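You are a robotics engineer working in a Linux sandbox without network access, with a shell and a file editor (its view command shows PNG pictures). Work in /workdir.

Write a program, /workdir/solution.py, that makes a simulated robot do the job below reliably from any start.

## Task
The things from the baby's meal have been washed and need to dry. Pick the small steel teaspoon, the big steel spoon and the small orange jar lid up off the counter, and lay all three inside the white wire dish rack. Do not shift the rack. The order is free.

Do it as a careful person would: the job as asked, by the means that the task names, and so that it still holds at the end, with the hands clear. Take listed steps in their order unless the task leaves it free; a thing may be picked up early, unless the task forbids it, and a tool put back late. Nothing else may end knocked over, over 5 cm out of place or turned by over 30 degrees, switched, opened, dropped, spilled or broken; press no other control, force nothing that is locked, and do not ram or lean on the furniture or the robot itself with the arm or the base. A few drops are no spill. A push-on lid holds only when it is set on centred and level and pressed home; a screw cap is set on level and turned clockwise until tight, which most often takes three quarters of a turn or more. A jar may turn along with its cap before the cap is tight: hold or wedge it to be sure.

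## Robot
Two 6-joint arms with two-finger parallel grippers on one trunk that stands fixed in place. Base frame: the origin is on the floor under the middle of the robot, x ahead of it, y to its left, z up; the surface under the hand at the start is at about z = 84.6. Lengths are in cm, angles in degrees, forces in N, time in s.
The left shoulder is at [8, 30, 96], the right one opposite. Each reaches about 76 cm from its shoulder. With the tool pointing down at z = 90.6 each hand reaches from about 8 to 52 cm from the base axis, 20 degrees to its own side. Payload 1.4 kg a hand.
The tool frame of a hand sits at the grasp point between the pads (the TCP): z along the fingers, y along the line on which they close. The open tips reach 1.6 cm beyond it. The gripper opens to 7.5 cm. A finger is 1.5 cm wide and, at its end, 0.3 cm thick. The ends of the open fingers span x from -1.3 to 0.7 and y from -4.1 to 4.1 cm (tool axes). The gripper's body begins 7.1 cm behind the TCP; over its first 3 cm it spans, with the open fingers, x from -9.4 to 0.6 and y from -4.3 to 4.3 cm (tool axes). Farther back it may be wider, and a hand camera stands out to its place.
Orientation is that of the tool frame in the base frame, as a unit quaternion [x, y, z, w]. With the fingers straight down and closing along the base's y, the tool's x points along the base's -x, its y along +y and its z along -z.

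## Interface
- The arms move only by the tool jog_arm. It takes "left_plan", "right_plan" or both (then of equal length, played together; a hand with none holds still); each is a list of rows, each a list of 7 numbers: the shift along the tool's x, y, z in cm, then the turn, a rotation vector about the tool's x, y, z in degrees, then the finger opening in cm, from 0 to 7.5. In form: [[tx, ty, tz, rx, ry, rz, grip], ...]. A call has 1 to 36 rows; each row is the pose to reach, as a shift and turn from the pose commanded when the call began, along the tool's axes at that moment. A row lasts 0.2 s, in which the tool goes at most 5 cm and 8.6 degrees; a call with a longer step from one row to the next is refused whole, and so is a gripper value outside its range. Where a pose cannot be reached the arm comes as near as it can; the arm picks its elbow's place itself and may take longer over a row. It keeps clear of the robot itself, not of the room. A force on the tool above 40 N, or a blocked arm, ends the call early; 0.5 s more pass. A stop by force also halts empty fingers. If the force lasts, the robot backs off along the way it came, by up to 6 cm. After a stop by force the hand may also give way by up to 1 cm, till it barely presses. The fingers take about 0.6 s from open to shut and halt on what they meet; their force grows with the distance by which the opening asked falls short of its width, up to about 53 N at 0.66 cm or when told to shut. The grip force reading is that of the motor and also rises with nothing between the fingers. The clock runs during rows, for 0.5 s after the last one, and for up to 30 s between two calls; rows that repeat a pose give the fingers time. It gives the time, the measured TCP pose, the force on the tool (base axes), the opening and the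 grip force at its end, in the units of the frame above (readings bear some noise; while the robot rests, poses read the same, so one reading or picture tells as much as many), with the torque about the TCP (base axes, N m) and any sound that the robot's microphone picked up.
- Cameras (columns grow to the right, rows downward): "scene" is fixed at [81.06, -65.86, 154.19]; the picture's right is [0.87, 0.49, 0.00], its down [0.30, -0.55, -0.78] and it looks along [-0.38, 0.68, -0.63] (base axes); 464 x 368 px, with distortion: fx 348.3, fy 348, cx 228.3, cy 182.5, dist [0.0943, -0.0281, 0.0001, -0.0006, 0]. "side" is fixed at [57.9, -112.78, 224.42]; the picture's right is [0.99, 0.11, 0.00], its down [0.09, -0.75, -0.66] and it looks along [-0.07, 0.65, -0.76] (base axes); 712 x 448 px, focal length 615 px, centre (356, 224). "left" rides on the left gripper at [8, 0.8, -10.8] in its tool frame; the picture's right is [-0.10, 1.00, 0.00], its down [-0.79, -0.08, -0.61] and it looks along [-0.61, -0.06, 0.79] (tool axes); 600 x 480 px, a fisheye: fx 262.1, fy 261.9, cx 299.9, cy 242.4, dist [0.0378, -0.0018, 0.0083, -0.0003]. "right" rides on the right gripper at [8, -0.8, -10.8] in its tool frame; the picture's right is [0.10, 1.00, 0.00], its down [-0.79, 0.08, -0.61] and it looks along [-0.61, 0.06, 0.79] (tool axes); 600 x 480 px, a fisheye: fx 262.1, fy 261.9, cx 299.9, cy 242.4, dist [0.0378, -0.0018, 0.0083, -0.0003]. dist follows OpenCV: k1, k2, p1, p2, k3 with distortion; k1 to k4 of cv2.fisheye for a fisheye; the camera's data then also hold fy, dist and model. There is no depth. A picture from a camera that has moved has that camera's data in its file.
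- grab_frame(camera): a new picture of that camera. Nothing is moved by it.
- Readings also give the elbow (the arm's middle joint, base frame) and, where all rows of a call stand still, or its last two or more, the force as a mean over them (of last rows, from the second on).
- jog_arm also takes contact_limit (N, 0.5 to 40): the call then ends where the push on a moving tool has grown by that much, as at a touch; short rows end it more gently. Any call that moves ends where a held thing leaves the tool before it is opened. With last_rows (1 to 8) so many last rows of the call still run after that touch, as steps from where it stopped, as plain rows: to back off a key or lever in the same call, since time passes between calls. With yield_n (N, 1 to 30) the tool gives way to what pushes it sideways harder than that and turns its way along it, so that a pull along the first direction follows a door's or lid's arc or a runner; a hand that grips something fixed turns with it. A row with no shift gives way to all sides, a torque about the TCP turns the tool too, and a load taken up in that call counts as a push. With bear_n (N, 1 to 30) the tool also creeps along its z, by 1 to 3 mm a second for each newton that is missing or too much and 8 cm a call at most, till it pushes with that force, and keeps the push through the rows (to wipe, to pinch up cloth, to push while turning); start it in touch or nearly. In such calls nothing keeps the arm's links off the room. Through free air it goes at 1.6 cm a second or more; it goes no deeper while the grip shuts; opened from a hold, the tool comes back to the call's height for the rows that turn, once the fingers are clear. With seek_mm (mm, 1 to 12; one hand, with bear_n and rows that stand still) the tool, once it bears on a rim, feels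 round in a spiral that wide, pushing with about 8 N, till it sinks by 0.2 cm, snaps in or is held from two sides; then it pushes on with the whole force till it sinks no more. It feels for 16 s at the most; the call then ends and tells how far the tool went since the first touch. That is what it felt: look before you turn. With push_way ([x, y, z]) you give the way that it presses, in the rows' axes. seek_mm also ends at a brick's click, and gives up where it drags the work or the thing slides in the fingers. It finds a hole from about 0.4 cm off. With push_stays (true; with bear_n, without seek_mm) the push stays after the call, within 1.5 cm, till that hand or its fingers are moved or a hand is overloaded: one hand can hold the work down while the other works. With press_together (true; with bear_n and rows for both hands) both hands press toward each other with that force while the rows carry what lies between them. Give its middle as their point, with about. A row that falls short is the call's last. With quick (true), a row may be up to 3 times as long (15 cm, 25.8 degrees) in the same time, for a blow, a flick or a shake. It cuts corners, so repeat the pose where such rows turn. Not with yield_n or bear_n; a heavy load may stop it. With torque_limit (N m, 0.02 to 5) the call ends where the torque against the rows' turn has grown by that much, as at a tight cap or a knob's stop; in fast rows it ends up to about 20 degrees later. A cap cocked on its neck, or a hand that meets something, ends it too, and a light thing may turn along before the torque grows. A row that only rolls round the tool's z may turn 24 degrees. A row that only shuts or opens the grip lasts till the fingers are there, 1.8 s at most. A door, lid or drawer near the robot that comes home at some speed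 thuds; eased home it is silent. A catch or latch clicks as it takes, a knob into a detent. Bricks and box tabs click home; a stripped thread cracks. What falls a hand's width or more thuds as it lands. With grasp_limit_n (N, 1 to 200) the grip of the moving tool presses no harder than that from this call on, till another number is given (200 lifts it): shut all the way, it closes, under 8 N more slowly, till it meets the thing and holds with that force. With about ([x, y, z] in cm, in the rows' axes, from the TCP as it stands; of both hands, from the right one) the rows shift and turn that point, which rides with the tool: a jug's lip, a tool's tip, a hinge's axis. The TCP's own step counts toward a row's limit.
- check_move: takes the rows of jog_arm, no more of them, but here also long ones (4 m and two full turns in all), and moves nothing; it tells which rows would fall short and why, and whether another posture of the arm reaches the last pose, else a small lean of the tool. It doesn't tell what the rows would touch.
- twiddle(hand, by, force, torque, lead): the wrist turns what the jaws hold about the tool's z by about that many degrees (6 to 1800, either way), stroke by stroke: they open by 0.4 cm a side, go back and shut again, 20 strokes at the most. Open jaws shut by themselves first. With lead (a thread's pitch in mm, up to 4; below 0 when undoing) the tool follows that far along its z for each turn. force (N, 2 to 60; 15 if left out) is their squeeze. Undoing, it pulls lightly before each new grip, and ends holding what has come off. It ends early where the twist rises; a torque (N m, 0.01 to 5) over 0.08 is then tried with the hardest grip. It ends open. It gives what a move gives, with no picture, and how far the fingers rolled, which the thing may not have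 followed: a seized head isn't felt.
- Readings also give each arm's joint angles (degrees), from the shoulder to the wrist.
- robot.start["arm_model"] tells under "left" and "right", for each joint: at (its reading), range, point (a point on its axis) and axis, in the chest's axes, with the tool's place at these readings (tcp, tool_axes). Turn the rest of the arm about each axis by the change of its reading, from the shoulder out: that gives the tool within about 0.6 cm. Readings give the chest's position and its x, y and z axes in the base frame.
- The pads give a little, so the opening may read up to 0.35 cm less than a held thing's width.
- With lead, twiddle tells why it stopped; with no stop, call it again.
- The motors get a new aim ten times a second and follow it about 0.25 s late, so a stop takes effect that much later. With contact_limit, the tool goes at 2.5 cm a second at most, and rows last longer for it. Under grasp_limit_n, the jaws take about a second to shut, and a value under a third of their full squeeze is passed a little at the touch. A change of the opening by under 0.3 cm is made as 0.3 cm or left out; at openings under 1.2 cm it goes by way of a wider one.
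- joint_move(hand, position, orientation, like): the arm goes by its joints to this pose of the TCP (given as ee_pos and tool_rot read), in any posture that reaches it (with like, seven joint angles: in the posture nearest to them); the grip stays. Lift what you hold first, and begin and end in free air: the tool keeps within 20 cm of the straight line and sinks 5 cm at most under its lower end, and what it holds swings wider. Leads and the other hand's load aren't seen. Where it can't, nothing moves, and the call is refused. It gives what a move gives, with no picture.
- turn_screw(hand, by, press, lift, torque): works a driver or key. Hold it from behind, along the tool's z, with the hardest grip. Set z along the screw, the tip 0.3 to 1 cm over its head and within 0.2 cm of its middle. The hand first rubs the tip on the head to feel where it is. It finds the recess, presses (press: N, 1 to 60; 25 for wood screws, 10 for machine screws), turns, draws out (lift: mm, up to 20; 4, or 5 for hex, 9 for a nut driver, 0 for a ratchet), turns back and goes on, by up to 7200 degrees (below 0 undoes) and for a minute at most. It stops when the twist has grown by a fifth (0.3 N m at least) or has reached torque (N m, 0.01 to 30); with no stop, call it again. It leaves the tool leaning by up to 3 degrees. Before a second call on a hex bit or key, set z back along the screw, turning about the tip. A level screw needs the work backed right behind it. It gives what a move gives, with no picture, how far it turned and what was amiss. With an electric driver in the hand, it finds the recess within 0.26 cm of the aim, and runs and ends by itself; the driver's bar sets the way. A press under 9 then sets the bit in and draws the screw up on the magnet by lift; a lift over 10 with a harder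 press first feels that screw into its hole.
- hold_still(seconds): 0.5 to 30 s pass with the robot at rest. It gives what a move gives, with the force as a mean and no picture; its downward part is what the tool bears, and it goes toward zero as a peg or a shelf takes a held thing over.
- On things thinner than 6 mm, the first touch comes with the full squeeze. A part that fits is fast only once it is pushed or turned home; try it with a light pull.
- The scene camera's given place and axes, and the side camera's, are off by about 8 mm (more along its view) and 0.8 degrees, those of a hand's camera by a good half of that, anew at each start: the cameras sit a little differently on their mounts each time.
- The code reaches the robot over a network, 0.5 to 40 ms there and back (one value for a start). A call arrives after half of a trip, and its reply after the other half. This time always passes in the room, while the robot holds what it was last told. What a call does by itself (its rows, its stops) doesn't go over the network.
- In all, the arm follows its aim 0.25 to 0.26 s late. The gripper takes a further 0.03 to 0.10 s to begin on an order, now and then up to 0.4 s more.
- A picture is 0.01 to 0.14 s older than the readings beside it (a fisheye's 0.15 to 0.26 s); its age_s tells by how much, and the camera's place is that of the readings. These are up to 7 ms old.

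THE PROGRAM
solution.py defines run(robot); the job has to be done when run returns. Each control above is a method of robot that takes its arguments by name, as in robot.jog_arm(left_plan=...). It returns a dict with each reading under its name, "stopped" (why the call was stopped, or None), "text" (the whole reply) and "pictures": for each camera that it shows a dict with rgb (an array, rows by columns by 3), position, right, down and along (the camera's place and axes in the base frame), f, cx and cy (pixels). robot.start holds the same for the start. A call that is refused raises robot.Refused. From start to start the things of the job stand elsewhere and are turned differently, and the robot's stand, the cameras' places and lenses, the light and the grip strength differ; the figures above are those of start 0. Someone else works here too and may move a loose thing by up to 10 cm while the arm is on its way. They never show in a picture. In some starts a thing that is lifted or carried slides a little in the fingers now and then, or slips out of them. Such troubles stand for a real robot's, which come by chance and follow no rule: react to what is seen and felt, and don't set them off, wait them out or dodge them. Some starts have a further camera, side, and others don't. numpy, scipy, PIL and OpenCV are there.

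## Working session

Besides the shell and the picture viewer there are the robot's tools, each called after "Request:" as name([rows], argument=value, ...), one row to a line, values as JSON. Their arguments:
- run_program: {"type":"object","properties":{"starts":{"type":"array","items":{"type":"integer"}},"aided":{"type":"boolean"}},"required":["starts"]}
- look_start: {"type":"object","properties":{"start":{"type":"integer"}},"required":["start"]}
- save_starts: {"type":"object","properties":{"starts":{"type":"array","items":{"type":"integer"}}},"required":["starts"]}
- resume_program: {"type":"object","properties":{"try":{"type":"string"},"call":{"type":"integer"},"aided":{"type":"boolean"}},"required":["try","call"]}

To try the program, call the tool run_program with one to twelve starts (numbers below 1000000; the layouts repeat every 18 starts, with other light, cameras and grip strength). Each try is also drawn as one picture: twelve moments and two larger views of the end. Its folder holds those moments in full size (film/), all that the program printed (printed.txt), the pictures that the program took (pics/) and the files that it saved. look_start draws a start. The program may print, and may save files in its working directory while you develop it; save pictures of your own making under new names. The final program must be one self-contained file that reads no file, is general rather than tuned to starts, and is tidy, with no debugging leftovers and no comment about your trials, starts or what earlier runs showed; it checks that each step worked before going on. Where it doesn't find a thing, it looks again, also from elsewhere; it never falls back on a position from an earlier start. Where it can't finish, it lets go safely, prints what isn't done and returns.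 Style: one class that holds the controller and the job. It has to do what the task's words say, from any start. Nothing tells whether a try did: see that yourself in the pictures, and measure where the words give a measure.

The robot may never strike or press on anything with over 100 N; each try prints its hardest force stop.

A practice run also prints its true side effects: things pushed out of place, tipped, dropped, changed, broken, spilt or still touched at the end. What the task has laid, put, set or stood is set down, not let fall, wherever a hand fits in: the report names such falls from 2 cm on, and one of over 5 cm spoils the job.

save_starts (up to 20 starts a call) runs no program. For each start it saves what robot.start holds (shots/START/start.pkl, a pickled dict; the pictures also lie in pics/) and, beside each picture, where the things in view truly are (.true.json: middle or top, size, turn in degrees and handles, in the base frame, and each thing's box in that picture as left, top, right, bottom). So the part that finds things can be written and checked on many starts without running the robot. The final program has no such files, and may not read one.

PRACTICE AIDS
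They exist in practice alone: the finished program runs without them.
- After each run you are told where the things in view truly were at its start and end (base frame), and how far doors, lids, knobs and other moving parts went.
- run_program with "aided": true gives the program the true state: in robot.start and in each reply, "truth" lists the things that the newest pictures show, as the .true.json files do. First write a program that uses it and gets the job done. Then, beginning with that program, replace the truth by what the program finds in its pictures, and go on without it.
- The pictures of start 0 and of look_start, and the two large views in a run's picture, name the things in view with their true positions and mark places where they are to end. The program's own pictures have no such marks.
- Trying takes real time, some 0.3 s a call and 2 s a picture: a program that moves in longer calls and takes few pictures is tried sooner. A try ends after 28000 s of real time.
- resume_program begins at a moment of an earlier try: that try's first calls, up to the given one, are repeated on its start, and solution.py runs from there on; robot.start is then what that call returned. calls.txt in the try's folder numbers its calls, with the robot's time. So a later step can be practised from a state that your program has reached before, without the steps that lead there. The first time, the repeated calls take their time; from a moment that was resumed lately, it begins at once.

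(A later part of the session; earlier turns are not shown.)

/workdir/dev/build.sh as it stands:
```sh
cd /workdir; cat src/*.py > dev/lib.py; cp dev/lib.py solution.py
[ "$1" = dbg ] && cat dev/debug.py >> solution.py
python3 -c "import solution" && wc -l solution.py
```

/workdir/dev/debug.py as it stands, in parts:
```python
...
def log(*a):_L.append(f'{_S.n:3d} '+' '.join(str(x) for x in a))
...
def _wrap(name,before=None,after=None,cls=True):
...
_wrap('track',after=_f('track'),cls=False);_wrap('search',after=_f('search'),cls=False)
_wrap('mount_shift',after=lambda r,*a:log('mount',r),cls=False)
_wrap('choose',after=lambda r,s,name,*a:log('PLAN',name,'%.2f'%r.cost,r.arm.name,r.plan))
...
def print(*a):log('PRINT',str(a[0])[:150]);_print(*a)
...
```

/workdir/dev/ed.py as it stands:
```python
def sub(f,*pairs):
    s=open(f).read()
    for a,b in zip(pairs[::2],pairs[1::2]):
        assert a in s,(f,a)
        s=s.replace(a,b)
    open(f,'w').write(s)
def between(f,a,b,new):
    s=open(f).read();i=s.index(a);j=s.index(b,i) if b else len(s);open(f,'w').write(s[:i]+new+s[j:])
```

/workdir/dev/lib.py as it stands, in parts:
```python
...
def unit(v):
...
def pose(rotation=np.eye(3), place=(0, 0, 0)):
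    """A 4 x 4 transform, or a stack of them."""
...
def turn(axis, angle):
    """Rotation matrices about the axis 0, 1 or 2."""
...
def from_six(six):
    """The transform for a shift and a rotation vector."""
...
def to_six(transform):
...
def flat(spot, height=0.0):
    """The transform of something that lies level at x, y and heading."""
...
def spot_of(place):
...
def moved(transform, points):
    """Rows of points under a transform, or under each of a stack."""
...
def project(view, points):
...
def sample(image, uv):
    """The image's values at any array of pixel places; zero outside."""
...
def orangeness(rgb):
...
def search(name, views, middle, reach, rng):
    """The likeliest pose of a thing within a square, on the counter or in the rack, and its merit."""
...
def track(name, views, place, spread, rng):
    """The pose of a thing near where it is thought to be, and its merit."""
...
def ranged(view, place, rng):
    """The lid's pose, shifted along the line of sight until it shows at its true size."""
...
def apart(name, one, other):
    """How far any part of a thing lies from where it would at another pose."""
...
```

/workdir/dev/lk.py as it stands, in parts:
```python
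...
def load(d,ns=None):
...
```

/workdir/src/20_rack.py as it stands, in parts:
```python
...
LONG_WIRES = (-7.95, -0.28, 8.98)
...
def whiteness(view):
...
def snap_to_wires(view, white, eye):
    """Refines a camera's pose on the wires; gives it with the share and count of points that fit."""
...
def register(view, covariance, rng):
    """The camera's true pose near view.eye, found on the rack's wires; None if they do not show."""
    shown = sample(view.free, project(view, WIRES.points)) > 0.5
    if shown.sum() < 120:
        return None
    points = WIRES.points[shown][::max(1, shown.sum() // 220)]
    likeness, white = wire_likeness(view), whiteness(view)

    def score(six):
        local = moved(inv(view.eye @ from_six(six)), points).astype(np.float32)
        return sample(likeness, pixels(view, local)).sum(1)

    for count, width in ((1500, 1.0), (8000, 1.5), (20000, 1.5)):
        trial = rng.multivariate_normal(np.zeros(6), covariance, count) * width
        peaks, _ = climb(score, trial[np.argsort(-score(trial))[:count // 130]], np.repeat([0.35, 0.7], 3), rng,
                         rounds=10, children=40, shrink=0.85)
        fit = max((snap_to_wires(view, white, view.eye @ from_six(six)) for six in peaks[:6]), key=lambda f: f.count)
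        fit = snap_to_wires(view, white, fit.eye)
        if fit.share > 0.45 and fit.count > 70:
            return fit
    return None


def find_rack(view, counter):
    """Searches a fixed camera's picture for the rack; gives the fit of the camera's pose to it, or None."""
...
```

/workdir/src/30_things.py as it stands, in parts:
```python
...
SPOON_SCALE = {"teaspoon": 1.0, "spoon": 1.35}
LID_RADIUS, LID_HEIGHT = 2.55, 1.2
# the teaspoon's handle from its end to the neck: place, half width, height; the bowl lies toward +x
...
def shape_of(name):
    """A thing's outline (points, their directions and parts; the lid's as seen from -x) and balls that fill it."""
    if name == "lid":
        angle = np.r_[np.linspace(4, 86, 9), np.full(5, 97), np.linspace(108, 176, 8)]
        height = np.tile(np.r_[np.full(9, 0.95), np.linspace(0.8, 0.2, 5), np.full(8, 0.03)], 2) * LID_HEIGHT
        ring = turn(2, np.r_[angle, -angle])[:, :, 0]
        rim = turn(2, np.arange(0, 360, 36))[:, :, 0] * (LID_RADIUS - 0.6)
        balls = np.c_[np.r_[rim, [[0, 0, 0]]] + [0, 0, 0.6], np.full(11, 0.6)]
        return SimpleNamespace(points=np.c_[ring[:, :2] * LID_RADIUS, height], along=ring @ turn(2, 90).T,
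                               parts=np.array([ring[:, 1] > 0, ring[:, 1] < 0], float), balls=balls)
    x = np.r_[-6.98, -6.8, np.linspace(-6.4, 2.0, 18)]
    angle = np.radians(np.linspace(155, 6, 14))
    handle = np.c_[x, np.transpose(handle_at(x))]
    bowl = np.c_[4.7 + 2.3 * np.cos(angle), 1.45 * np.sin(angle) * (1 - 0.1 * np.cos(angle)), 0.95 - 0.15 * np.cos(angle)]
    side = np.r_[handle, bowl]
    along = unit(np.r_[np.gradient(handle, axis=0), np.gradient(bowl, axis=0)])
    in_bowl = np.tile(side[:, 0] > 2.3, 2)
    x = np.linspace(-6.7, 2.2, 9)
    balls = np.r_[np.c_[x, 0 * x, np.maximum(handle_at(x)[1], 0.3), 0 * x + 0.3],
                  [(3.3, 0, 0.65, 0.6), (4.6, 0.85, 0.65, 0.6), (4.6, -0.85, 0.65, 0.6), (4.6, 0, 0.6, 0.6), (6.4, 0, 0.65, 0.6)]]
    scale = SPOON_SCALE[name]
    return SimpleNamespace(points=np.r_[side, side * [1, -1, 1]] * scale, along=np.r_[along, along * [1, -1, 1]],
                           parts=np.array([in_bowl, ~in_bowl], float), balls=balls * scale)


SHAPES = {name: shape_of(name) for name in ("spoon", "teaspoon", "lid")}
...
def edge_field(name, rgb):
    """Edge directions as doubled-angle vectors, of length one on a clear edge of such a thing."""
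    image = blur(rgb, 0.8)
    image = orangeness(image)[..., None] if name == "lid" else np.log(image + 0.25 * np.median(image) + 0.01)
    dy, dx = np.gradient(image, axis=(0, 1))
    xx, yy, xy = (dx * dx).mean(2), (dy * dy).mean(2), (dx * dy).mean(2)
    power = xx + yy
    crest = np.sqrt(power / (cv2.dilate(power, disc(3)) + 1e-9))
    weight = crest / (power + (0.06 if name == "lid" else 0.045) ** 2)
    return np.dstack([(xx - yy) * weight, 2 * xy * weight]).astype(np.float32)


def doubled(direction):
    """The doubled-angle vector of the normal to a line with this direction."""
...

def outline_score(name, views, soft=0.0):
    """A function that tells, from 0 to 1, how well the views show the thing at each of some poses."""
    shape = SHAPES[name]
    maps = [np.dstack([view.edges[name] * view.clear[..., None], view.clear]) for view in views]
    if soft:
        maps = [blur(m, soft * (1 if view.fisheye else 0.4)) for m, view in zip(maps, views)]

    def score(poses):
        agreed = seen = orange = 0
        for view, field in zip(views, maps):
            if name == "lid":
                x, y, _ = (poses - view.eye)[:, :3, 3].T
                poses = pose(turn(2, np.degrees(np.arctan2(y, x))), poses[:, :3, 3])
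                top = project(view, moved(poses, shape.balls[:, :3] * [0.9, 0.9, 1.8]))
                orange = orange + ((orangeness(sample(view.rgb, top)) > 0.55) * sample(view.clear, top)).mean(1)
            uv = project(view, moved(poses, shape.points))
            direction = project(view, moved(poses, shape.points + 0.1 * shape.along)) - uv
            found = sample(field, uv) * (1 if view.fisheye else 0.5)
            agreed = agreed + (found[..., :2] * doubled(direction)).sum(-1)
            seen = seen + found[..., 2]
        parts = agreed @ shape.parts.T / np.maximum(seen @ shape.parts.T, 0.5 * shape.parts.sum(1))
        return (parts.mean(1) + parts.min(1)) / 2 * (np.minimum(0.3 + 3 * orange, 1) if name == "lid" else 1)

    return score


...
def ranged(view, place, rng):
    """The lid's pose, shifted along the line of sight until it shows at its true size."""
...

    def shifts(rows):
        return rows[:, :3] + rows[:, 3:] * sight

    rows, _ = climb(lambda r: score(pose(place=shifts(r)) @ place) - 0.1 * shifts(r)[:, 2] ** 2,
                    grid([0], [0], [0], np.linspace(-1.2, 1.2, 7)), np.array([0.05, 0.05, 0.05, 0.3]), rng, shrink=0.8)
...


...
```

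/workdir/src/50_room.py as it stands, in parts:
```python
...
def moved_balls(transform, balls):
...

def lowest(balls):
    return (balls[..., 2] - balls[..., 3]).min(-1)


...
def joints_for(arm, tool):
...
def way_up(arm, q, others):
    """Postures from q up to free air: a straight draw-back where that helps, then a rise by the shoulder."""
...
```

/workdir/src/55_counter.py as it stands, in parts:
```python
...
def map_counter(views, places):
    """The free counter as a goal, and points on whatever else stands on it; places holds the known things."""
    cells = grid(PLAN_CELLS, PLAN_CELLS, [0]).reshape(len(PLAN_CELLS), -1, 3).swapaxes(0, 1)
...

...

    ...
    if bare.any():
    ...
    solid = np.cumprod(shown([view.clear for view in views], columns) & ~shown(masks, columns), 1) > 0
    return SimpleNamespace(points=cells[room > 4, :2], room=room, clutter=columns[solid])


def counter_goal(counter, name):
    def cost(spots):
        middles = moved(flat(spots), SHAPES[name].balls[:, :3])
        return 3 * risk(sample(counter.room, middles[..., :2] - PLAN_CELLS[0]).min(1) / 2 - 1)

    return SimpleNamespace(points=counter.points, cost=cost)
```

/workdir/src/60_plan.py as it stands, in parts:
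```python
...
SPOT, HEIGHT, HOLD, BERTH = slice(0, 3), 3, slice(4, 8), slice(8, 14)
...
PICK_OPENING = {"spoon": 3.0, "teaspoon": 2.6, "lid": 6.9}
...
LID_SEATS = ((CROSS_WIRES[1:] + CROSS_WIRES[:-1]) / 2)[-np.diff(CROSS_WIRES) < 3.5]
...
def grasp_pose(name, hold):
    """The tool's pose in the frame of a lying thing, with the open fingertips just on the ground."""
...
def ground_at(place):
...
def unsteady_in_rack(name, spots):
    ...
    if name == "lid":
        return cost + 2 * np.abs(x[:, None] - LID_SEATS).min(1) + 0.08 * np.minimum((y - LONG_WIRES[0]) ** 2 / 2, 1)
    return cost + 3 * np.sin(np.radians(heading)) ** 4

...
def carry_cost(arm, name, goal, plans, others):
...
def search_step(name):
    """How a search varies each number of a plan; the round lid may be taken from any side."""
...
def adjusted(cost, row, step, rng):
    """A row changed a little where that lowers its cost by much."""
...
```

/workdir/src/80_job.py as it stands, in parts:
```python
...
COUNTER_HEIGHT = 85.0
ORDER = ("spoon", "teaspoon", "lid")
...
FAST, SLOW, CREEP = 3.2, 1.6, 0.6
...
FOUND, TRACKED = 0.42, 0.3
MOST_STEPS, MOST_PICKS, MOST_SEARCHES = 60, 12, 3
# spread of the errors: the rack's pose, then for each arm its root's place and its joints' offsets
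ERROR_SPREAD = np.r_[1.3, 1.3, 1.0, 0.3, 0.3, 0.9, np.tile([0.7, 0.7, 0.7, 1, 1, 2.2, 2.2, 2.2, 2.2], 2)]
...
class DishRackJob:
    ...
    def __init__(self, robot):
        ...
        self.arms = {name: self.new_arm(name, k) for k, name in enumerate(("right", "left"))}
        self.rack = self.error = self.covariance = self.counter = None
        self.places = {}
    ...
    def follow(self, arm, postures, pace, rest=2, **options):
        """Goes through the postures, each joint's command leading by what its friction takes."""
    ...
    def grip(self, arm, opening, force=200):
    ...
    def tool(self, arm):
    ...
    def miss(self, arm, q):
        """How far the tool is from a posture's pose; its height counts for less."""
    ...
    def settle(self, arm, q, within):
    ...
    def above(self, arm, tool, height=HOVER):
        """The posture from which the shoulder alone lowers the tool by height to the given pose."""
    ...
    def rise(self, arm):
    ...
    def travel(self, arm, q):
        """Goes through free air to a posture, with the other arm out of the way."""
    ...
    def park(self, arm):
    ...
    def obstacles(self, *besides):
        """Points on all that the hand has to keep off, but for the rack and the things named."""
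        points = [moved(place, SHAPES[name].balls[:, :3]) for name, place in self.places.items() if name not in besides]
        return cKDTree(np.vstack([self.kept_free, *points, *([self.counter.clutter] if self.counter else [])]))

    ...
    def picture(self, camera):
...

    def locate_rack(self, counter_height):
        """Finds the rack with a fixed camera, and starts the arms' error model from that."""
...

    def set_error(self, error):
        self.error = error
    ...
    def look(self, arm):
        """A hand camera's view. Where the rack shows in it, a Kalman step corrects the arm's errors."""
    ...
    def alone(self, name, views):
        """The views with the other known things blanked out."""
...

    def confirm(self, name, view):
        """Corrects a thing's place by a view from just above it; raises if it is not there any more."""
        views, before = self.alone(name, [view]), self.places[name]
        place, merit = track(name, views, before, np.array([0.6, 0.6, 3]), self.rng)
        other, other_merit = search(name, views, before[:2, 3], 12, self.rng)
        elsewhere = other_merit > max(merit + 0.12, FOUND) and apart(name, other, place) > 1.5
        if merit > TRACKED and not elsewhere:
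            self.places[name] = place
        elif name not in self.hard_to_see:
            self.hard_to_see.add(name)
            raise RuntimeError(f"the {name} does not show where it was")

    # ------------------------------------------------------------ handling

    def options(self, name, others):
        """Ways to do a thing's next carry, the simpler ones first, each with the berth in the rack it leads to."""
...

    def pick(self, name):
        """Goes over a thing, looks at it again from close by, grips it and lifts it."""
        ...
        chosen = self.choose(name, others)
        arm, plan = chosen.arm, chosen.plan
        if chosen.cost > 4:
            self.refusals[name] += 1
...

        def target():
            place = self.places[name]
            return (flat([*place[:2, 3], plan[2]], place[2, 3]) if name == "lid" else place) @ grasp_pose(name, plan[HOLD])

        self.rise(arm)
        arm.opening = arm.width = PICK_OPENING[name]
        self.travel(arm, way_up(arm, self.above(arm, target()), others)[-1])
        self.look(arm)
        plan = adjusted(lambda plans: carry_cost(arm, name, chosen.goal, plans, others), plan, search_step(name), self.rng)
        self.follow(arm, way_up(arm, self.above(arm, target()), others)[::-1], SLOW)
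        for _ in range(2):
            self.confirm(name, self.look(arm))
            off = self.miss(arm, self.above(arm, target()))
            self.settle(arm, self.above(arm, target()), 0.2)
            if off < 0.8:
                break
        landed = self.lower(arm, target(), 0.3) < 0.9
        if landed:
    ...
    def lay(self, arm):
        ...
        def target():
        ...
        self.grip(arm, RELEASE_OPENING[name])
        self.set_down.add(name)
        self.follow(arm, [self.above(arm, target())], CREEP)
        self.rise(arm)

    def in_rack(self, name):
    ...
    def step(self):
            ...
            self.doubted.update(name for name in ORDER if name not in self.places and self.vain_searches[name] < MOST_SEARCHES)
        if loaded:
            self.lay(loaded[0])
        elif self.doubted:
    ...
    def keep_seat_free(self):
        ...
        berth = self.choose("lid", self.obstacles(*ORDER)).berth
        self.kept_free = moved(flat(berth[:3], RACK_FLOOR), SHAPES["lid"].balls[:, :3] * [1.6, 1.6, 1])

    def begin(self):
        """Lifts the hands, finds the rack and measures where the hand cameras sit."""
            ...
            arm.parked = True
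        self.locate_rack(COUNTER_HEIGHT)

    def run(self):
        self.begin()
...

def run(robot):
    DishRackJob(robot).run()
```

View /workdir/dev/a.png

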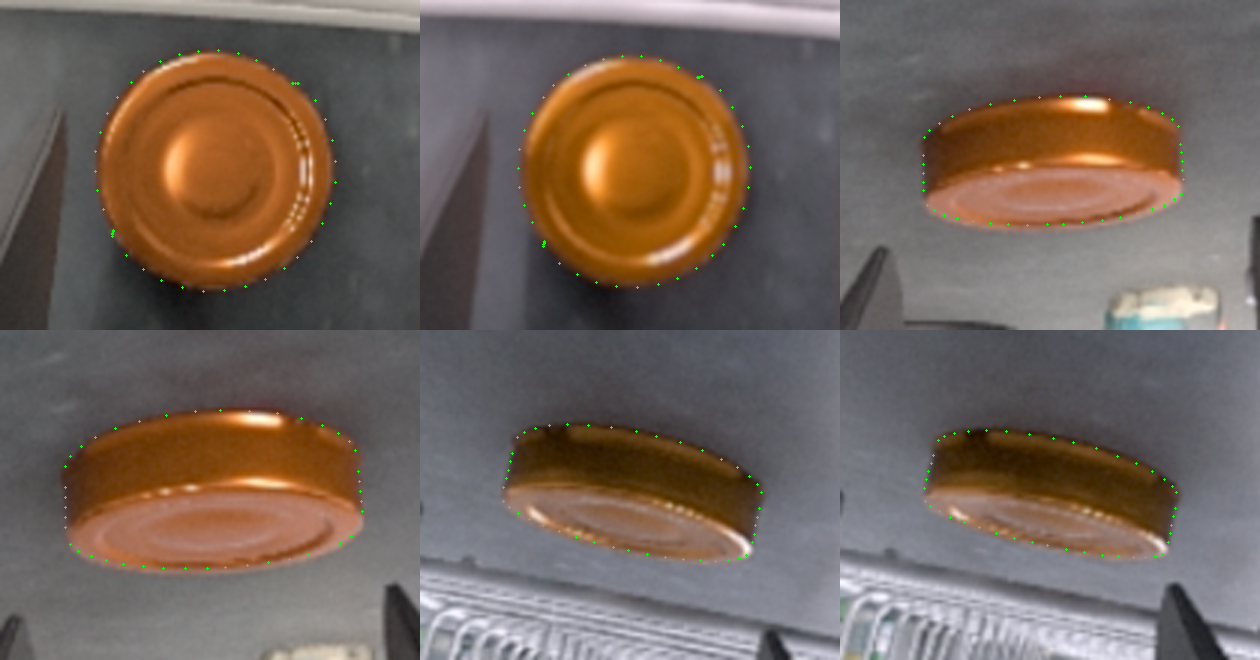

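```bash
cd /workdir && cat > dev/t23.py <<'E'
import sys;sys.path.insert(0,'dev')
from lk import *
rng=np.random.default_rng(0)
for d in sorted(glob.glob('runs/'+sys.argv[1])):
  for k,v in load(d,lambda k:k['true']['lid'] is not None and k['true']['lid'][2]<1 and (k['reg'] or k['tag']=='pick lid')):
    t=k['true']['lid'];c=t[:3]-v.eye[:3,3];D=norm(c)
    if D>30:continue
    p,m=track('lid',[v],flat([t[0],t[1],0]),np.array([.6,.6,3]),rng)
    if m<.3:continue
    r=ranged(v,p,rng);c2=r[:3,3]+[0,0,.6]-v.eye[:3,3];mid=v.eye[:3,3]+unit(c2)*D
    side=unit(np.cross(c2,[0,0,1]));s=np.linspace(1.7,3.3,81);out=[]
    for sg in(1,-1):
        col=sample(v.rgb,project(v,mid+sg*s[:,None]*side+np.array([-.2,0,.2])[:,None,None]*[0,0,1])).mean(0)
        e=[]
        for f in (col[:,0]-col[:,2],orangeness(col)):
            g=np.maximum(-np.gradient(cv2.GaussianBlur(f[:,None],(0,0),1.5)[:,0]),0)**3;e.append((g*s).sum()/g.sum())
        out.append(e)
    R=np.mean(out,0);R=R*np.cos(np.arctan(R/D))
    print(d[5:],k['n'],int(k['reg']),'D %.1f el %.0f'%(D,np.degrees(np.arcsin(-c[2]/D))),'R',R,'ranged/true %.3f'%(norm(c2)/D))
E
python3 dev/t23.py '00[679]*'
```

```text
006_start3 64 1 D 16.6 el 82 R [2.45 2.52] ranged/true 1.012
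007_start0 78 1 D 25.1 el 41 R [nan nan] ranged/true 0.995
007_start17 13 1 D 28.8 el 35 R [2.34 2.37] ranged/true 1.055
007_start17 30 1 D 29.9 el 44 R [2.41 2.41] ranged/true 1.036
007_start17 32 1 D 22.9 el 31 R [2.36 2.4 ] ranged/true 1.052
007_start17 41 1 D 29.4 el 25 R [2.36 2.4 ] ranged/true 1.048
007_start17 56 1 D 27.7 el 28 R [2.37 2.37] ranged/true 1.047
007_start17 59 1 D 27.3 el 27 R [2.35 2.38] ranged/true 1.058
007_start17 73 1 D 28.0 el 27 R [2.36 2.34] ranged/true 1.052
007_start17 120 1 D 27.0 el 51 R [2.43 2.4 ] ranged/true 1.024
007_start17 122 1 D 18.8 el 38 R [2.4  2.37] ranged/true 1.049
007_start17 126 1 D 17.8 el 40 R [2.4  2.37] ranged/true 1.048
007_start17 130 1 D 18.7 el 37 R [2.4  2.38] ranged/true 1.041
007_start17 141 1 D 27.8 el 57 R [2.43 2.47] ranged/true 1.028
009_start0 56 1 D 25.1 el 42 R [nan nan] ranged/true 1.004
009_start0 80 1 D 17.2 el 85 R [2.42 2.51] ranged/true 1.009
009_start0 99 1 D 29.0 el 59 R [2.44 2.52] ranged/true 1.016
009_start0 104 0 D 14.6 el 19 R [2.28 2.31] ranged/true 1.071
009_start0 106 0 D 12.8 el 21 R [2.3  2.32] ranged/true 1.081
009_start7 37 1 D 25.8 el 37 R [2.36 2.46] ranged/true 1.033
009_start7 61 1 D 24.1 el 48 R [2.4  2.35] ranged/true 1.027
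009_start7 63 0 D 14.9 el 15 R [2.29 2.26] ranged/true 1.081
009_start7 74 1 D 23.8 el 46 R [2.42 2.37] ranged/true 1.024
009_start7 76 0 D 14.9 el 13 R [2.26 2.25] ranged/true 1.101
009_start7 81 0 D 14.2 el 13 R [2.28 2.27] ranged/true 1.087
009_start7 91 1 D 23.1 el 45 R [2.43 2.26] ranged/true 1.027
009_start7 93 0 D 15.0 el 13 R [2.31 2.29] ranged/true 1.079
009_start7 125 0 D 15.1 el 16 R [2.29 2.29] ranged/true 1.089/workdir/dev/t23.py:16: RuntimeWarning: invalid value encountered in scalar divide
  g=np.maximum(-np.gradient(cv2.GaussianBlur(f[:,None],(0,0),1.5)[:,0]),0)**3;e.append((g*s).sum()/g.sum())
```

```bash
cd /workdir && python3 - <<'E'
import sys;sys.path.insert(0,'dev')
from ed import *
f='src/30_things.py'
between(f,'''        angle = np.r_[np.linspace(4, 86, 9)''','''    x = np.r_[-6.98''','''        angle = np.r_[np.linspace(4, 86, 9), np.linspace(108, 176, 8), np.full(4, 97)]
        height = np.tile(np.r_[np.full(17, 0.5), np.linspace(0.2, 0.8, 4)], 2)
        ring = turn(2, np.r_[angle, -angle])[:, :, 0]
        balls = np.c_[np.r_[turn(2, np.arange(0, 360, 36))[:, :, 0] * 1.95, [[0, 0, 0]]] + [0, 0, 0.6], np.full(11, 0.6)]
        return SimpleNamespace(points=np.c_[ring[:, :2] * LID_RADIUS, height * LID_HEIGHT], along=ring @ turn(2, 90).T,
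                               parts=np.array([ring[:, 1] > 0, ring[:, 1] < 0], float), balls=balls,
                               to_rim=np.outer(height == 0.5, (0, 0, 0.47 * LID_HEIGHT)))
''')
sub(f,'LID_RADIUS, LID_HEIGHT = 2.55, 1.2','LID_RADIUS, LID_HEIGHT = 2.35, 1.2')
between(f,'''    def score(poses):
        agreed''','''            found = sample(field, uv)''','''    def score(poses):
        agreed = seen = orange = 0
        for view, field in zip(views, maps):
            points, along = outline(name, poses, view.eye[:3, 3])
            if name == "lid":
                top = project(view, moved(poses, shape.balls[:, :3] * [0.85, 0.85, 1.5]))
                orange = orange + ((orangeness(sample(view.rgb, top)) > 0.55) * sample(view.clear, top)).mean(1)
            uv = project(view, points)
''')
sub(f,'doubled(direction)).sum(-1)','doubled(project(view, points + 0.1 * along) - uv)).sum(-1)')
sub(f,'''def outline_score(''','''def outline(name, poses, eye):
    """The points of a thing's outline as seen from a place, and their directions, for a stack of poses."""
    shape, middles = SHAPES[name], poses[:, :3, 3]
    if name == "lid":
        poses = pose(turn(2, np.degrees(np.arctan2(middles[:, 1] - eye[1], middles[:, 0] - eye[0]))), middles)
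    points = moved(poses, shape.points)
    if name == "lid":
        far_side = ((points - middles[:, None]) * (points - eye))[..., :2].sum(-1)
        points = points + np.sign(far_side)[..., None] * shape.to_rim
    return points, shape.along @ np.swapaxes(poses[:, :3, :3], 1, 2)


def outline_score(''')
sub(f,"- 0.1 * shifts(r)[:, 2] ** 2","- shifts(r) ** 2 @ [0.03, 0.03, 0.4]")
E
sh dev/build.sh dbg; python3 dev/t21.py '00[679]*'; python3 dev/t23.py '00[679]*' 2>/dev/null| awk '{printf "%s/%s ", $7,$NF}'
```

```text
1422 solution.py
006_start3 64 True 0.42 [ 0.05  0.01 -0.  ] ranged [-0.1  -0.07  0.64] 0.76 [-0.    0.   -0.04]
009_start0 80 True 0.46 [ 0.    0.19 -0.  ] ranged [-0.06  0.14  0.41] 0.66 [0.   0.   0.04]
009_start0 104 False 0.36 [ 0.93  1.32 -0.  ] ranged [0.42 0.27 0.52] 0.77 [ 0.02  0.02 -0.01]
009_start0 106 False 0.44 [ 0.55  1.04 -0.  ] ranged [0.2  0.33 0.39] 0.77 [-0.    0.01 -0.  ]
009_start7 63 False 0.71 [-0.58  0.16 -0.  ] ranged [-0.32  0.09  0.08] 0.77 [ 0.04 -0.    0.01]
009_start7 76 False 0.76 [-0.58 -0.07 -0.  ] ranged [-0.58 -0.07 -0.  ] 0.77 [0.06 0.   0.01]
009_start7 81 False 0.76 [-0.51  0.01 -0.  ] ranged [-0.4  -0.02  0.03] 0.78 [ 0. -0.  0.]
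009_start7 93 False 0.74 [-0.08 -0.12 -0.  ] ranged [-0.23 -0.11 -0.05] 0.76 [-0.02 -0.   -0.  ]
009_start7 125 False 0.72 [ 0.25 -0.01 -0.  ] ranged [ 0.24  0.25 -0.09] 0.80 [-0.01 -0.01  0.  ]
82/0.963 42/0.996 41/1.003 35/1.001 44/0.996 31/0.996 25/0.994 28/0.995 27/1.001 27/0.996 51/0.993 38/0.990 40/0.990 37/0.985 57/0.990 42/1.008 85/0.973 59/0.993 19/1.020 21/1.017 37/0.988 48/0.992 15/1.018 46/0.994 13/1.034 13/1.025 45/0.983 13/1.014 16/1.019 
```

```bash
cd /workdir && python3 - <<'E'
import sys;sys.path.insert(0,'dev')
from ed import *
f='src/30_things.py'
sub(f,'image = orangeness(image)[..., None] if','image = orangeness(image + 0.4)[..., None] if','(0.06 if name == "lid" else 0.045)','(0.018 if name == "lid" else 0.045)')
E
sh dev/build.sh dbg; python3 dev/t21.py '00[679]*'; python3 dev/t23.py '00[679]*' 2>/dev/null| awk '{printf "%s/%s ", $7,$NF}'
```

```text
1422 solution.py
006_start3 64 True 0.73 [-0.1  -0.08 -0.  ] ranged [-0.08 -0.05  0.38] 0.87 [-0.   -0.   -0.02]
009_start0 80 True 0.78 [-0.03  0.18 -0.  ] ranged [-0.13  0.1   0.31] 0.86 [ 0.01  0.02 -0.02]
009_start0 104 False 0.43 [ 0.98  1.35 -0.  ] ranged [0.42 0.26 0.54] 0.84 [ 0.01  0.   -0.  ]
009_start0 106 False 0.49 [ 0.57  1.04 -0.  ] ranged [0.2  0.32 0.43] 0.82 [ 0.01  0.   -0.  ]
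009_start7 63 False 0.70 [-0.59  0.15 -0.  ] ranged [-0.23  0.07  0.12] 0.82 [ 0.01 -0.    0.  ]
009_start7 76 False 0.79 [-0.59 -0.06 -0.  ] ranged [-0.49 -0.08  0.03] 0.81 [0.01 0.   0.  ]
009_start7 81 False 0.76 [-0.53  0.02 -0.  ] ranged [-0.3  -0.03  0.07] 0.81 [-0.01 -0.   -0.  ]
009_start7 93 False 0.81 [-0.09 -0.13 -0.  ] ranged [-0.21 -0.12 -0.03] 0.82 [-0.02  0.01 -0.  ]
009_start7 125 False 0.78 [ 0.25  0.03 -0.  ] ranged [ 0.27  0.29 -0.08] 0.84 [-0.   -0.01  0.  ]
82/0.978 42/0.999 41/1.003 35/1.001 44/0.994 31/0.987 25/0.989 28/0.987 27/0.994 27/0.987 51/0.989 38/0.987 40/0.986 37/0.980 57/0.990 42/0.999 85/0.980 59/0.999 19/1.023 21/1.013 37/0.991 48/0.989 15/1.012 46/0.984 13/1.031 13/1.020 45/0.980 13/1.011 16/1.019 
```

```bash
cd /workdir && python3 - <<'E'
import sys;sys.path.insert(0,'dev')
from ed import *
f='src/80_job.py'
sub(f,'MOST_STEPS, MOST_PICKS, MOST_SEARCHES = 60, 12, 3','MOST_TROUBLES, MOST_PICKS, MOST_SEARCHES = 30, 12, 3')
sub(f,'self.rack = self.error = self.covariance = self.counter = None','self.rack = self.error = self.covariance = self.counter = self.watcher = None')
sub(f,'''        points = [moved(place, SHAPES[name].balls[:, :3]) for name, place in self.places.items() if name not in besides]
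''','''        points = [moved(place, skin(SHAPES[name].balls)) for name, place in self.places.items() if name not in besides]
''')
between(f,'    def locate_rack(','    def set_error','''    def locate_rack(self):
        """Finds the rack with a fixed camera, and starts the arms' error model from that."""
        for camera in [name for name in ("scene", "side") if name in self.robot.start["pictures"]]:
            view = self.picture(camera)
            fit = find_rack(view, COUNTER_HEIGHT)
            if fit:
                rack = view.eye @ inv(fit.eye)
                self.rack, self.watcher = flat(spot_of(rack), rack[2, 3]), SimpleNamespace(name=camera, eye=fit.eye)
                self.covariance = np.diag(ERROR_SPREAD ** 2)
                self.set_error(np.zeros(len(ERROR_SPREAD)))
                return
        raise RuntimeError("the dish rack does not show")

    def watch_rack(self):
        """Raises if the fixed camera shows the rack at a new place, after carrying all over to its new frame."""
        view = self.picture(self.watcher.name)
        fit = find_rack(view, self.rack[2, 3])
        if fit is None or fit.count < 1.25 * snap_to_wires(view, whiteness(view), self.watcher.eye).count:
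            return
        change, self.watcher.eye = flat(spot_of(fit.eye @ inv(self.watcher.eye))), fit.eye
        self.set_error(np.r_[to_six(change @ from_six(self.error[:6])), self.error[6:]])
        self.covariance[:6, :6] += np.diag(ERROR_SPREAD[:6] ** 2) / 4
        self.places = {name: place if self.in_rack(name) else change @ place for name, place in self.places.items()}
        if self.counter:
            self.counter.frame = change @ self.counter.frame
        raise RuntimeError("the dish rack has been moved")

''')
sub(f,'''        return cKDTree(np.vstack([self.kept_free, *points, *([self.counter.clutter] if self.counter else [])]))''','''        if self.counter:
            points.append(moved(self.counter.frame, self.counter.clutter))
        return cKDTree(np.vstack([self.kept_free, *points]))''')
between(f,'    def confirm(','    # ------------------------------------------------------------ handling','''    def confirm(self, name, view):
        """A thing's pose as the hand sees it from just above; raises if it is not there any more."""
        views, before = self.alone(name, [view]), self.places[name]
        place, merit = track(name, views, before, np.array([0.6, 0.6, 3]), self.rng)
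        other, other_merit = search(name, views, before[:2, 3], 12, self.rng)
        elsewhere = other_merit > max(merit + 0.12, FOUND) and apart(name, other, place) > 1.5
        if merit > TRACKED and not elsewhere:
            self.places[name] = place
            return ranged(views[0], place, self.rng) if name == "lid" and not view.registered else place
        if name not in self.hard_to_see:
            self.hard_to_see.add(name)
            raise RuntimeError(f"the {name} does not show where it was")
        return before

''')
between(f,'''        def target():
            place = self.places[name]''','''        landed = self.lower''','''        def target():
            return (flat([*place[:2, 3], plan[2]], place[2, 3]) if name == "lid" else place) @ grasp_pose(name, plan[HOLD])

        self.rise(arm)
        arm.opening = arm.width = PICK_OPENING[name]
        self.come_over(arm, target(), others)
        plan = adjusted(lambda plans: carry_cost(arm, name, chosen.goal, plans, others), plan, search_step(name), self.rng)
        self.follow(arm, way_up(arm, self.above(arm, target()), others)[::-1], SLOW)
        for _ in range(2):
            place = self.confirm(name, self.look(arm))
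            off = self.miss(arm, self.above(arm, target()))
            self.settle(arm, self.above(arm, target()), 0.2)
            if off < 0.8:
                break
''')
sub(f,'arm, plan = chosen.arm, chosen.plan\n','arm, plan, place = chosen.arm, chosen.plan, self.places[name]\n')
sub(f,'''        self.travel(arm, way_up(arm, self.above(arm, target()), others)[-1])
        self.look(arm)
        berth =''','''        self.come_over(arm, target(), others)
        berth =''')
sub(f,'''    def pick(self, name):''','''    def come_over(self, arm, tool, others):
        """Goes to where the way down to a pose begins, and makes sure of the hand's and the rack's place."""
        self.travel(arm, way_up(arm, self.above(arm, tool), others)[-1])
        self.watch_rack()
        self.look(arm)

    def pick(self, name):''')
sub(f,'''        self.set_down.add(name)
        self.follow''','''        self.set_down.add(name)
        if self.in_rack(name):
            self.doubted.update(filter(self.in_rack, ORDER))
        self.follow''')
sub(f,'''        if loaded:
            self.lay''','''        if self.watcher is None:
            self.begin()
        elif loaded:
            self.lay''')
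sub(f,'* [1.6, 1.6, 1])','* [2, 2, 1])','self.locate_rack(COUNTER_HEIGHT)','self.locate_rack()')
between(f,'    def run(self):','def run(robot)','''    def finish(self):
        """Sets down what is still held, right where it is, and takes the hands away."""
        for arm in self.arms.values():
            if arm.load:
                tool, name, arm.load = self.tool(arm), arm.load, None
                height = lowest(moved_balls(tool @ arm.held, SHAPES[name].balls)) - ground_at(tool)
                self.follow(arm, [joints_for(arm, pose(place=(0, 0, -height)) @ tool)], CREEP, contact_limit=20)
            if arm.opening == 0 and not arm.parked:
                self.grip(arm, min(arm.width + 1.2, 7.5))
            self.park(arm)

    def persist(self, action, most_troubles):
        """Repeats an action until it tells that nothing is left to do, or has gone wrong too often."""
        for _ in range(most_troubles):
            try:
                while action():
                    pass
                return
            except (RuntimeError, self.robot.Refused) as trouble:
                print(trouble)

    def run(self):
        self.persist(self.step, MOST_TROUBLES)
        if self.watcher:
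            self.persist(self.finish, 3)
        for name in ORDER:
            if not self.in_rack(name):
                print(f"not done: the {name} is not in the rack")


''')
f='src/50_room.py'
sub(f,'''def lowest(balls):''','''def skin(balls):
    """Points on the surface of balls."""
    return (balls[:, None, :3] + balls[:, None, 3:] * np.r_[np.eye(3), -np.eye(3)]).reshape(-1, 3)


def lowest(balls):''')
f='src/55_counter.py'
sub(f,'SimpleNamespace(points=cells[room > 4, :2], room=room, clutter=columns[solid])','SimpleNamespace(frame=np.eye(4), points=cells[room > 4], room=room, clutter=columns[solid])',
 'middles = moved(flat(spots), SHAPES','middles = moved(inv(counter.frame) @ flat(spots), SHAPES',
 'SimpleNamespace(points=counter.points, cost=cost)','SimpleNamespace(points=moved(counter.frame, counter.points)[:, :2], cost=cost)',
 '"""The free counter as a goal, and points on whatever else stands on it; places holds the known things."""','"""A map of the free counter, with points on whatever else stands on it; places holds the known things."""')
f='src/60_plan.py'
sub(f,'''        return cost + 2 * np.abs(x[:, None] - LID_SEATS).min(1) + 0.08 * np.minimum((y - LONG_WIRES[0]) ** 2 / 2, 1)''',
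'''        off_seat, off_wire = np.abs(x[:, None] - LID_SEATS).min(1), np.abs(y[:, None] - LONG_WIRES).min(1)
        return cost + 2 * off_seat + 0.3 * np.tanh((off_wire / 2.2) ** 2)''')
f='src/20_rack.py'
sub(f,'''        if fit.share > 0.45 and fit.count > 70:
''','''        as_expected = norm(to_six(inv(view.eye) @ fit.eye) / np.repeat([0.9, 1.8], 3)) < 1
        if fit.share > (0.27 if as_expected else 0.45) and fit.count > 70:
''')
sub('dev/debug.py',"_wrap('mount_shift'","""_wrap('ranged',after=lambda r,v,p,*a:log('  ranged',(r-p)[:3,3]),cls=False)
def _fr(r,v,*a):
    j=_S.job
    log('  rack',*(['-'] if r is None else [r.count]+([snap_to_wires(v,whiteness(v),j.watcher.eye).count,spot_of(r.eye@inv(j.watcher.eye))] if j.watcher else [])))
_wrap('find_rack',after=_fr,cls=False)
_wrap('run',lambda s:setattr(_S,'job',s))
_wrap('mount_shift'""")
E
sh dev/build.sh dbg
```

```text
1475 solution.py
```

Request:
run_program(starts=[1,2,14,17], aided=true)

```text
start 1: the program ran to its end; ended at 402 s after 141 calls; force stops 0; side effects: none; picture: runs/010_start1/film.png
truly, at the start (base frame, cm): teaspoon middle [46.8, -4.3, 85.2], turned -93.0 degrees; dish rack middle [54.3, 15.8, 90.8], turned -93.0 degrees; spoon middle [47.9, -20.6, 85.4], turned -151.0 degrees; lid middle [57.8, -5.9, 85.1], turned -93.0 degrees; baby bottle middle [70.0, -21.3, 89.1], turned -118.0 degrees; onion end middle [60.3, 53.0, 86.3], turned -23.0 degrees; jar lid middle [68.6, -12.4, 85.2], turned -93.0 degrees; kettle switch middle [65.0, -50.2, 103.3], turned to 0.0 degrees (shut 0.0, open 12.0); electric kettle middle [70.6, -44.5, 94.2], turned -134.0 degrees
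truly, at the end (base frame, cm): teaspoon middle [45.8, 17.5, 87.6], turned -101.0 degrees; dish rack middle [54.3, 15.8, 90.8], turned -93.0 degrees; spoon middle [48.4, 16.2, 87.8], turned -97.0 degrees; lid middle [45.8, 1.9, 87.5], turned 78.0 degrees; kettle switch middle [65.0, -50.2, 103.3], turned to 0.0 degrees (shut 0.0, open 12.0); onion end middle [60.3, 53.0, 86.3], turned -23.0 degrees; kettle lid middle [72.5, -42.6, 103.0], turned to -0.0 degrees (shut 0.0, open 80.0); chopping board middle [66.0, 55.4, 85.1], turned -92.0 degrees; electric kettle middle [70.6, -44.5, 94.2], turned -134.0 degrees; lemon peel middle [68.5, 52.6, 86.3], turned -68.0 degrees
truly, parts that move: kettle switch turns from 0 (shut) to 12 (open) degrees: 0 at the start, 0 to 0 on the way, 0 at the end; kettle lid turns from 0 (shut) to 80 (open) degrees: -0 at the start, -0 to -0 on the way, -0 at the end; right middle cupboard door turns from 0 (shut) to 92 (open) degrees: 0 at the start, 0 to 0 on the way, 0 at the end
the teaspoon does not show where it was

start 2: the program ran to its end; ended at 324 s after 116 calls; force stops 0; side effects: none; picture: runs/010_start2/film.png
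truly, at the start (base frame, cm): teaspoon middle [50.2, -6.6, 86.6], turned 18.0 degrees; dish rack middle [59.1, 17.1, 92.1], turned -95.0 degrees; spoon middle [53.3, -23.1, 86.8], turned 54.0 degrees; lid middle [61.8, -4.7, 86.5], turned -95.0 degrees; baby bottle middle [73.4, -20.6, 90.5], turned -120.0 degrees; electric kettle middle [73.1, -43.8, 95.5], turned -136.0 degrees; kettle switch middle [67.3, -49.3, 104.7], turned to 0.0 degrees (shut 0.0, open 12.0); jar lid middle [72.4, -11.6, 86.5], turned -95.0 degrees; teal teat ring middle [80.0, -25.7, 88.6], turned -75.0 degrees; kettle lid middle [75.1, -42.0, 104.3], turned to -0.0 degrees (shut 0.0, open 80.0); baby bottle hood middle [80.0, -25.7, 89.2], turned -75.0 degrees; onion end middle [66.7, 54.1, 87.7], turned -25.0 degrees; narrow cupboard door middle [41.8, -42.5, 46.5], turned to 0.0 degrees (shut 0.0, open 92.0)
truly, at the end (base frame, cm): teaspoon middle [50.2, 9.3, 89.0], turned -101.0 degrees; dish rack middle [59.1, 17.1, 92.1], turned -96.0 degrees; spoon middle [53.9, 17.4, 89.2], turned 81.0 degrees; lid middle [53.1, 32.0, 88.9], turned 15.0 degrees; kettle switch middle [67.3, -49.3, 104.7], turned to 0.0 degrees (shut 0.0, open 12.0); kettle lid middle [75.1, -42.0, 104.3], turned to -0.0 degrees (shut 0.0, open 80.0); onion end middle [66.7, 54.1, 87.7], turned -25.0 degrees; electric kettle middle [73.1, -43.8, 95.5], turned -136.0 degrees
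truly, parts that move: kettle switch turns from 0 (shut) to 12 (open) degrees: 0 at the start, 0 to 0 on the way, 0 at the end; kettle lid turns from 0 (shut) to 80 (open) degrees: -0 at the start, -0 to -0 on the way, -0 at the end; narrow cupboard door turns from 0 (shut) to 92 (open) degrees: 0 at the start, 0 to 0 on the way, 0 at the end; right middle cupboard door turns from 0 (shut) to 92 (open) degrees: 0 at the start, 0 to 0 on the way, 0 at the end; left middle cupboard door turns from 0 (shut) to 92 (open) degrees: 0 at the start, 0 to 0 on the way, 0 at the end

start 14: the program ran to its end; ended at 453 s after 154 calls; force stops 0; side effects: none; picture: runs/010_start14/film.png
truly, at the start (base frame, cm): teaspoon middle [43.5, -3.2, 84.8], turned -90.0 degrees; dish rack middle [49.8, 17.3, 90.4], turned -90.0 degrees; spoon middle [45.3, -22.9, 85.0], turned -62.0 degrees; lid middle [54.5, -4.2, 84.7], turned -90.0 degrees; baby bottle middle [67.4, -19.0, 88.7], turned -115.0 degrees; electric kettle middle [69.2, -42.1, 93.8], turned -131.0 degrees; jar lid middle [65.6, -10.2, 84.8], turned -90.0 degrees; kettle switch middle [64.0, -48.1, 102.9], turned to 0.0 degrees (shut 0.0, open 12.0); baby bottle hood middle [74.5, -23.5, 87.5], turned -70.0 degrees; teal teat ring middle [74.5, -23.5, 86.8], turned -70.0 degrees; kettle lid middle [71.1, -40.1, 102.6], turned to -0.0 degrees (shut 0.0, open 80.0); onion end middle [54.0, 54.8, 85.9], turned -20.0 degrees; milk powder jar middle [69.0, -1.1, 88.8], turned -90.0 degrees; measuring scoop middle [71.1, -1.4, 88.2], turned 179.0 degrees; lemon peel middle [62.3, 54.7, 85.9], turned -65.0 degrees; chopping board middle [59.6, 57.4, 84.7], turned -89.0 degrees
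truly, at the end (base frame, cm): teaspoon middle [46.0, 20.4, 87.2], turned -103.0 degrees; dish rack middle [49.8, 17.3, 90.4], turned -90.0 degrees; spoon middle [42.7, 16.3, 87.4], turned 90.0 degrees; lid middle [42.7, 2.9, 87.1], turned 167.0 degrees; kettle switch middle [64.0, -48.1, 102.9], turned to 0.0 degrees (shut 0.0, open 12.0); onion end middle [54.0, 54.8, 85.9], turned -20.0 degrees; kettle lid middle [71.1, -40.1, 102.6], turned to -0.0 degrees (shut 0.0, open 80.0); electric kettle middle [69.2, -42.1, 93.8], turned -131.0 degrees; chopping board middle [59.6, 57.4, 84.7], turned -89.0 degrees; lemon peel middle [62.3, 54.7, 85.9], turned -65.0 degrees; baby bottle middle [67.4, -19.0, 88.7], turned -115.0 degrees
truly, parts that move: kettle switch turns from 0 (shut) to 12 (open) degrees: 0 at the start, 0 to 0 on the way, 0 at the end; kettle lid turns from 0 (shut) to 80 (open) degrees: -0 at the start, -0 to -0 on the way, -0 at the end; right middle cupboard door turns from 0 (shut) to 92 (open) degrees: 0 at the start, 0 to 0 on the way, 0 at the end
the spoon does not show where it was
the fingers missed the spoon
the teaspoon does not show where it was

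start 17: the program ran to its end; ended at 540 s after 192 calls; force stops 0; side effects: none; picture: runs/010_start17/film.png
truly, at the start (base frame, cm): teaspoon middle [49.8, -7.3, 85.0], turned -93.0 degrees; dish rack middle [63.1, 17.1, 90.6], turned 2.0 degrees; spoon middle [55.5, -20.4, 85.2], turned -178.0 degrees; lid middle [60.7, -8.8, 84.9], turned -93.0 degrees; baby bottle middle [73.0, -24.2, 88.9], turned -118.0 degrees; jar lid middle [71.6, -15.3, 85.0], turned -93.0 degrees; onion end middle [63.1, 50.1, 86.1], turned -23.0 degrees; electric kettle middle [73.7, -47.4, 94.0], turned -134.0 degrees; kettle switch middle [68.1, -53.1, 103.1], turned to 0.0 degrees (shut 0.0, open 12.0); baby bottle hood middle [79.8, -29.0, 87.7], turned -73.0 degrees; teal teat ring middle [79.8, -29.0, 87.0], turned -73.0 degrees; kettle lid middle [75.6, -45.5, 102.8], turned to -0.0 degrees (shut 0.0, open 80.0); plastic cup middle [55.8, -41.1, 51.1], turned -93.0 degrees; milk powder jar middle [75.4, -6.4, 89.0], turned -93.0 degrees; measuring scoop middle [77.4, -6.8, 88.4], turned 176.0 degrees; tumbler middle [56.1, -17.6, 50.7], turned -93.0 degrees
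truly, at the end (base frame, cm): teaspoon middle [62.2, 8.3, 87.4], turned 11.0 degrees; dish rack middle [63.1, 17.1, 90.6], turned 2.0 degrees; spoon middle [63.3, 12.5, 87.6], turned -166.0 degrees; lid middle [67.8, 8.8, 87.9], turned -70.0 degrees; kettle switch middle [68.1, -53.1, 103.1], turned to 0.0 degrees (shut 0.0, open 12.0); onion end middle [63.1, 50.1, 86.1], turned -23.0 degrees; kettle lid middle [75.6, -45.5, 102.8], turned to -0.0 degrees (shut 0.0, open 80.0)
truly, parts that move: kettle switch turns from 0 (shut) to 12 (open) degrees: 0 at the start, 0 to 0 on the way, 0 at the end; kettle lid turns from 0 (shut) to 80 (open) degrees: -0 at the start, -0 to -0 on the way, -0 at the end; right middle cupboard door turns from 0 (shut) to 92 (open) degrees: 14.4 at the start, 14.4 to 14.4 on the way, 14.4 at the end
the teaspoon does not show where it was
the teaspoon slipped out of the hand
not done: the lid is not in the rack
```

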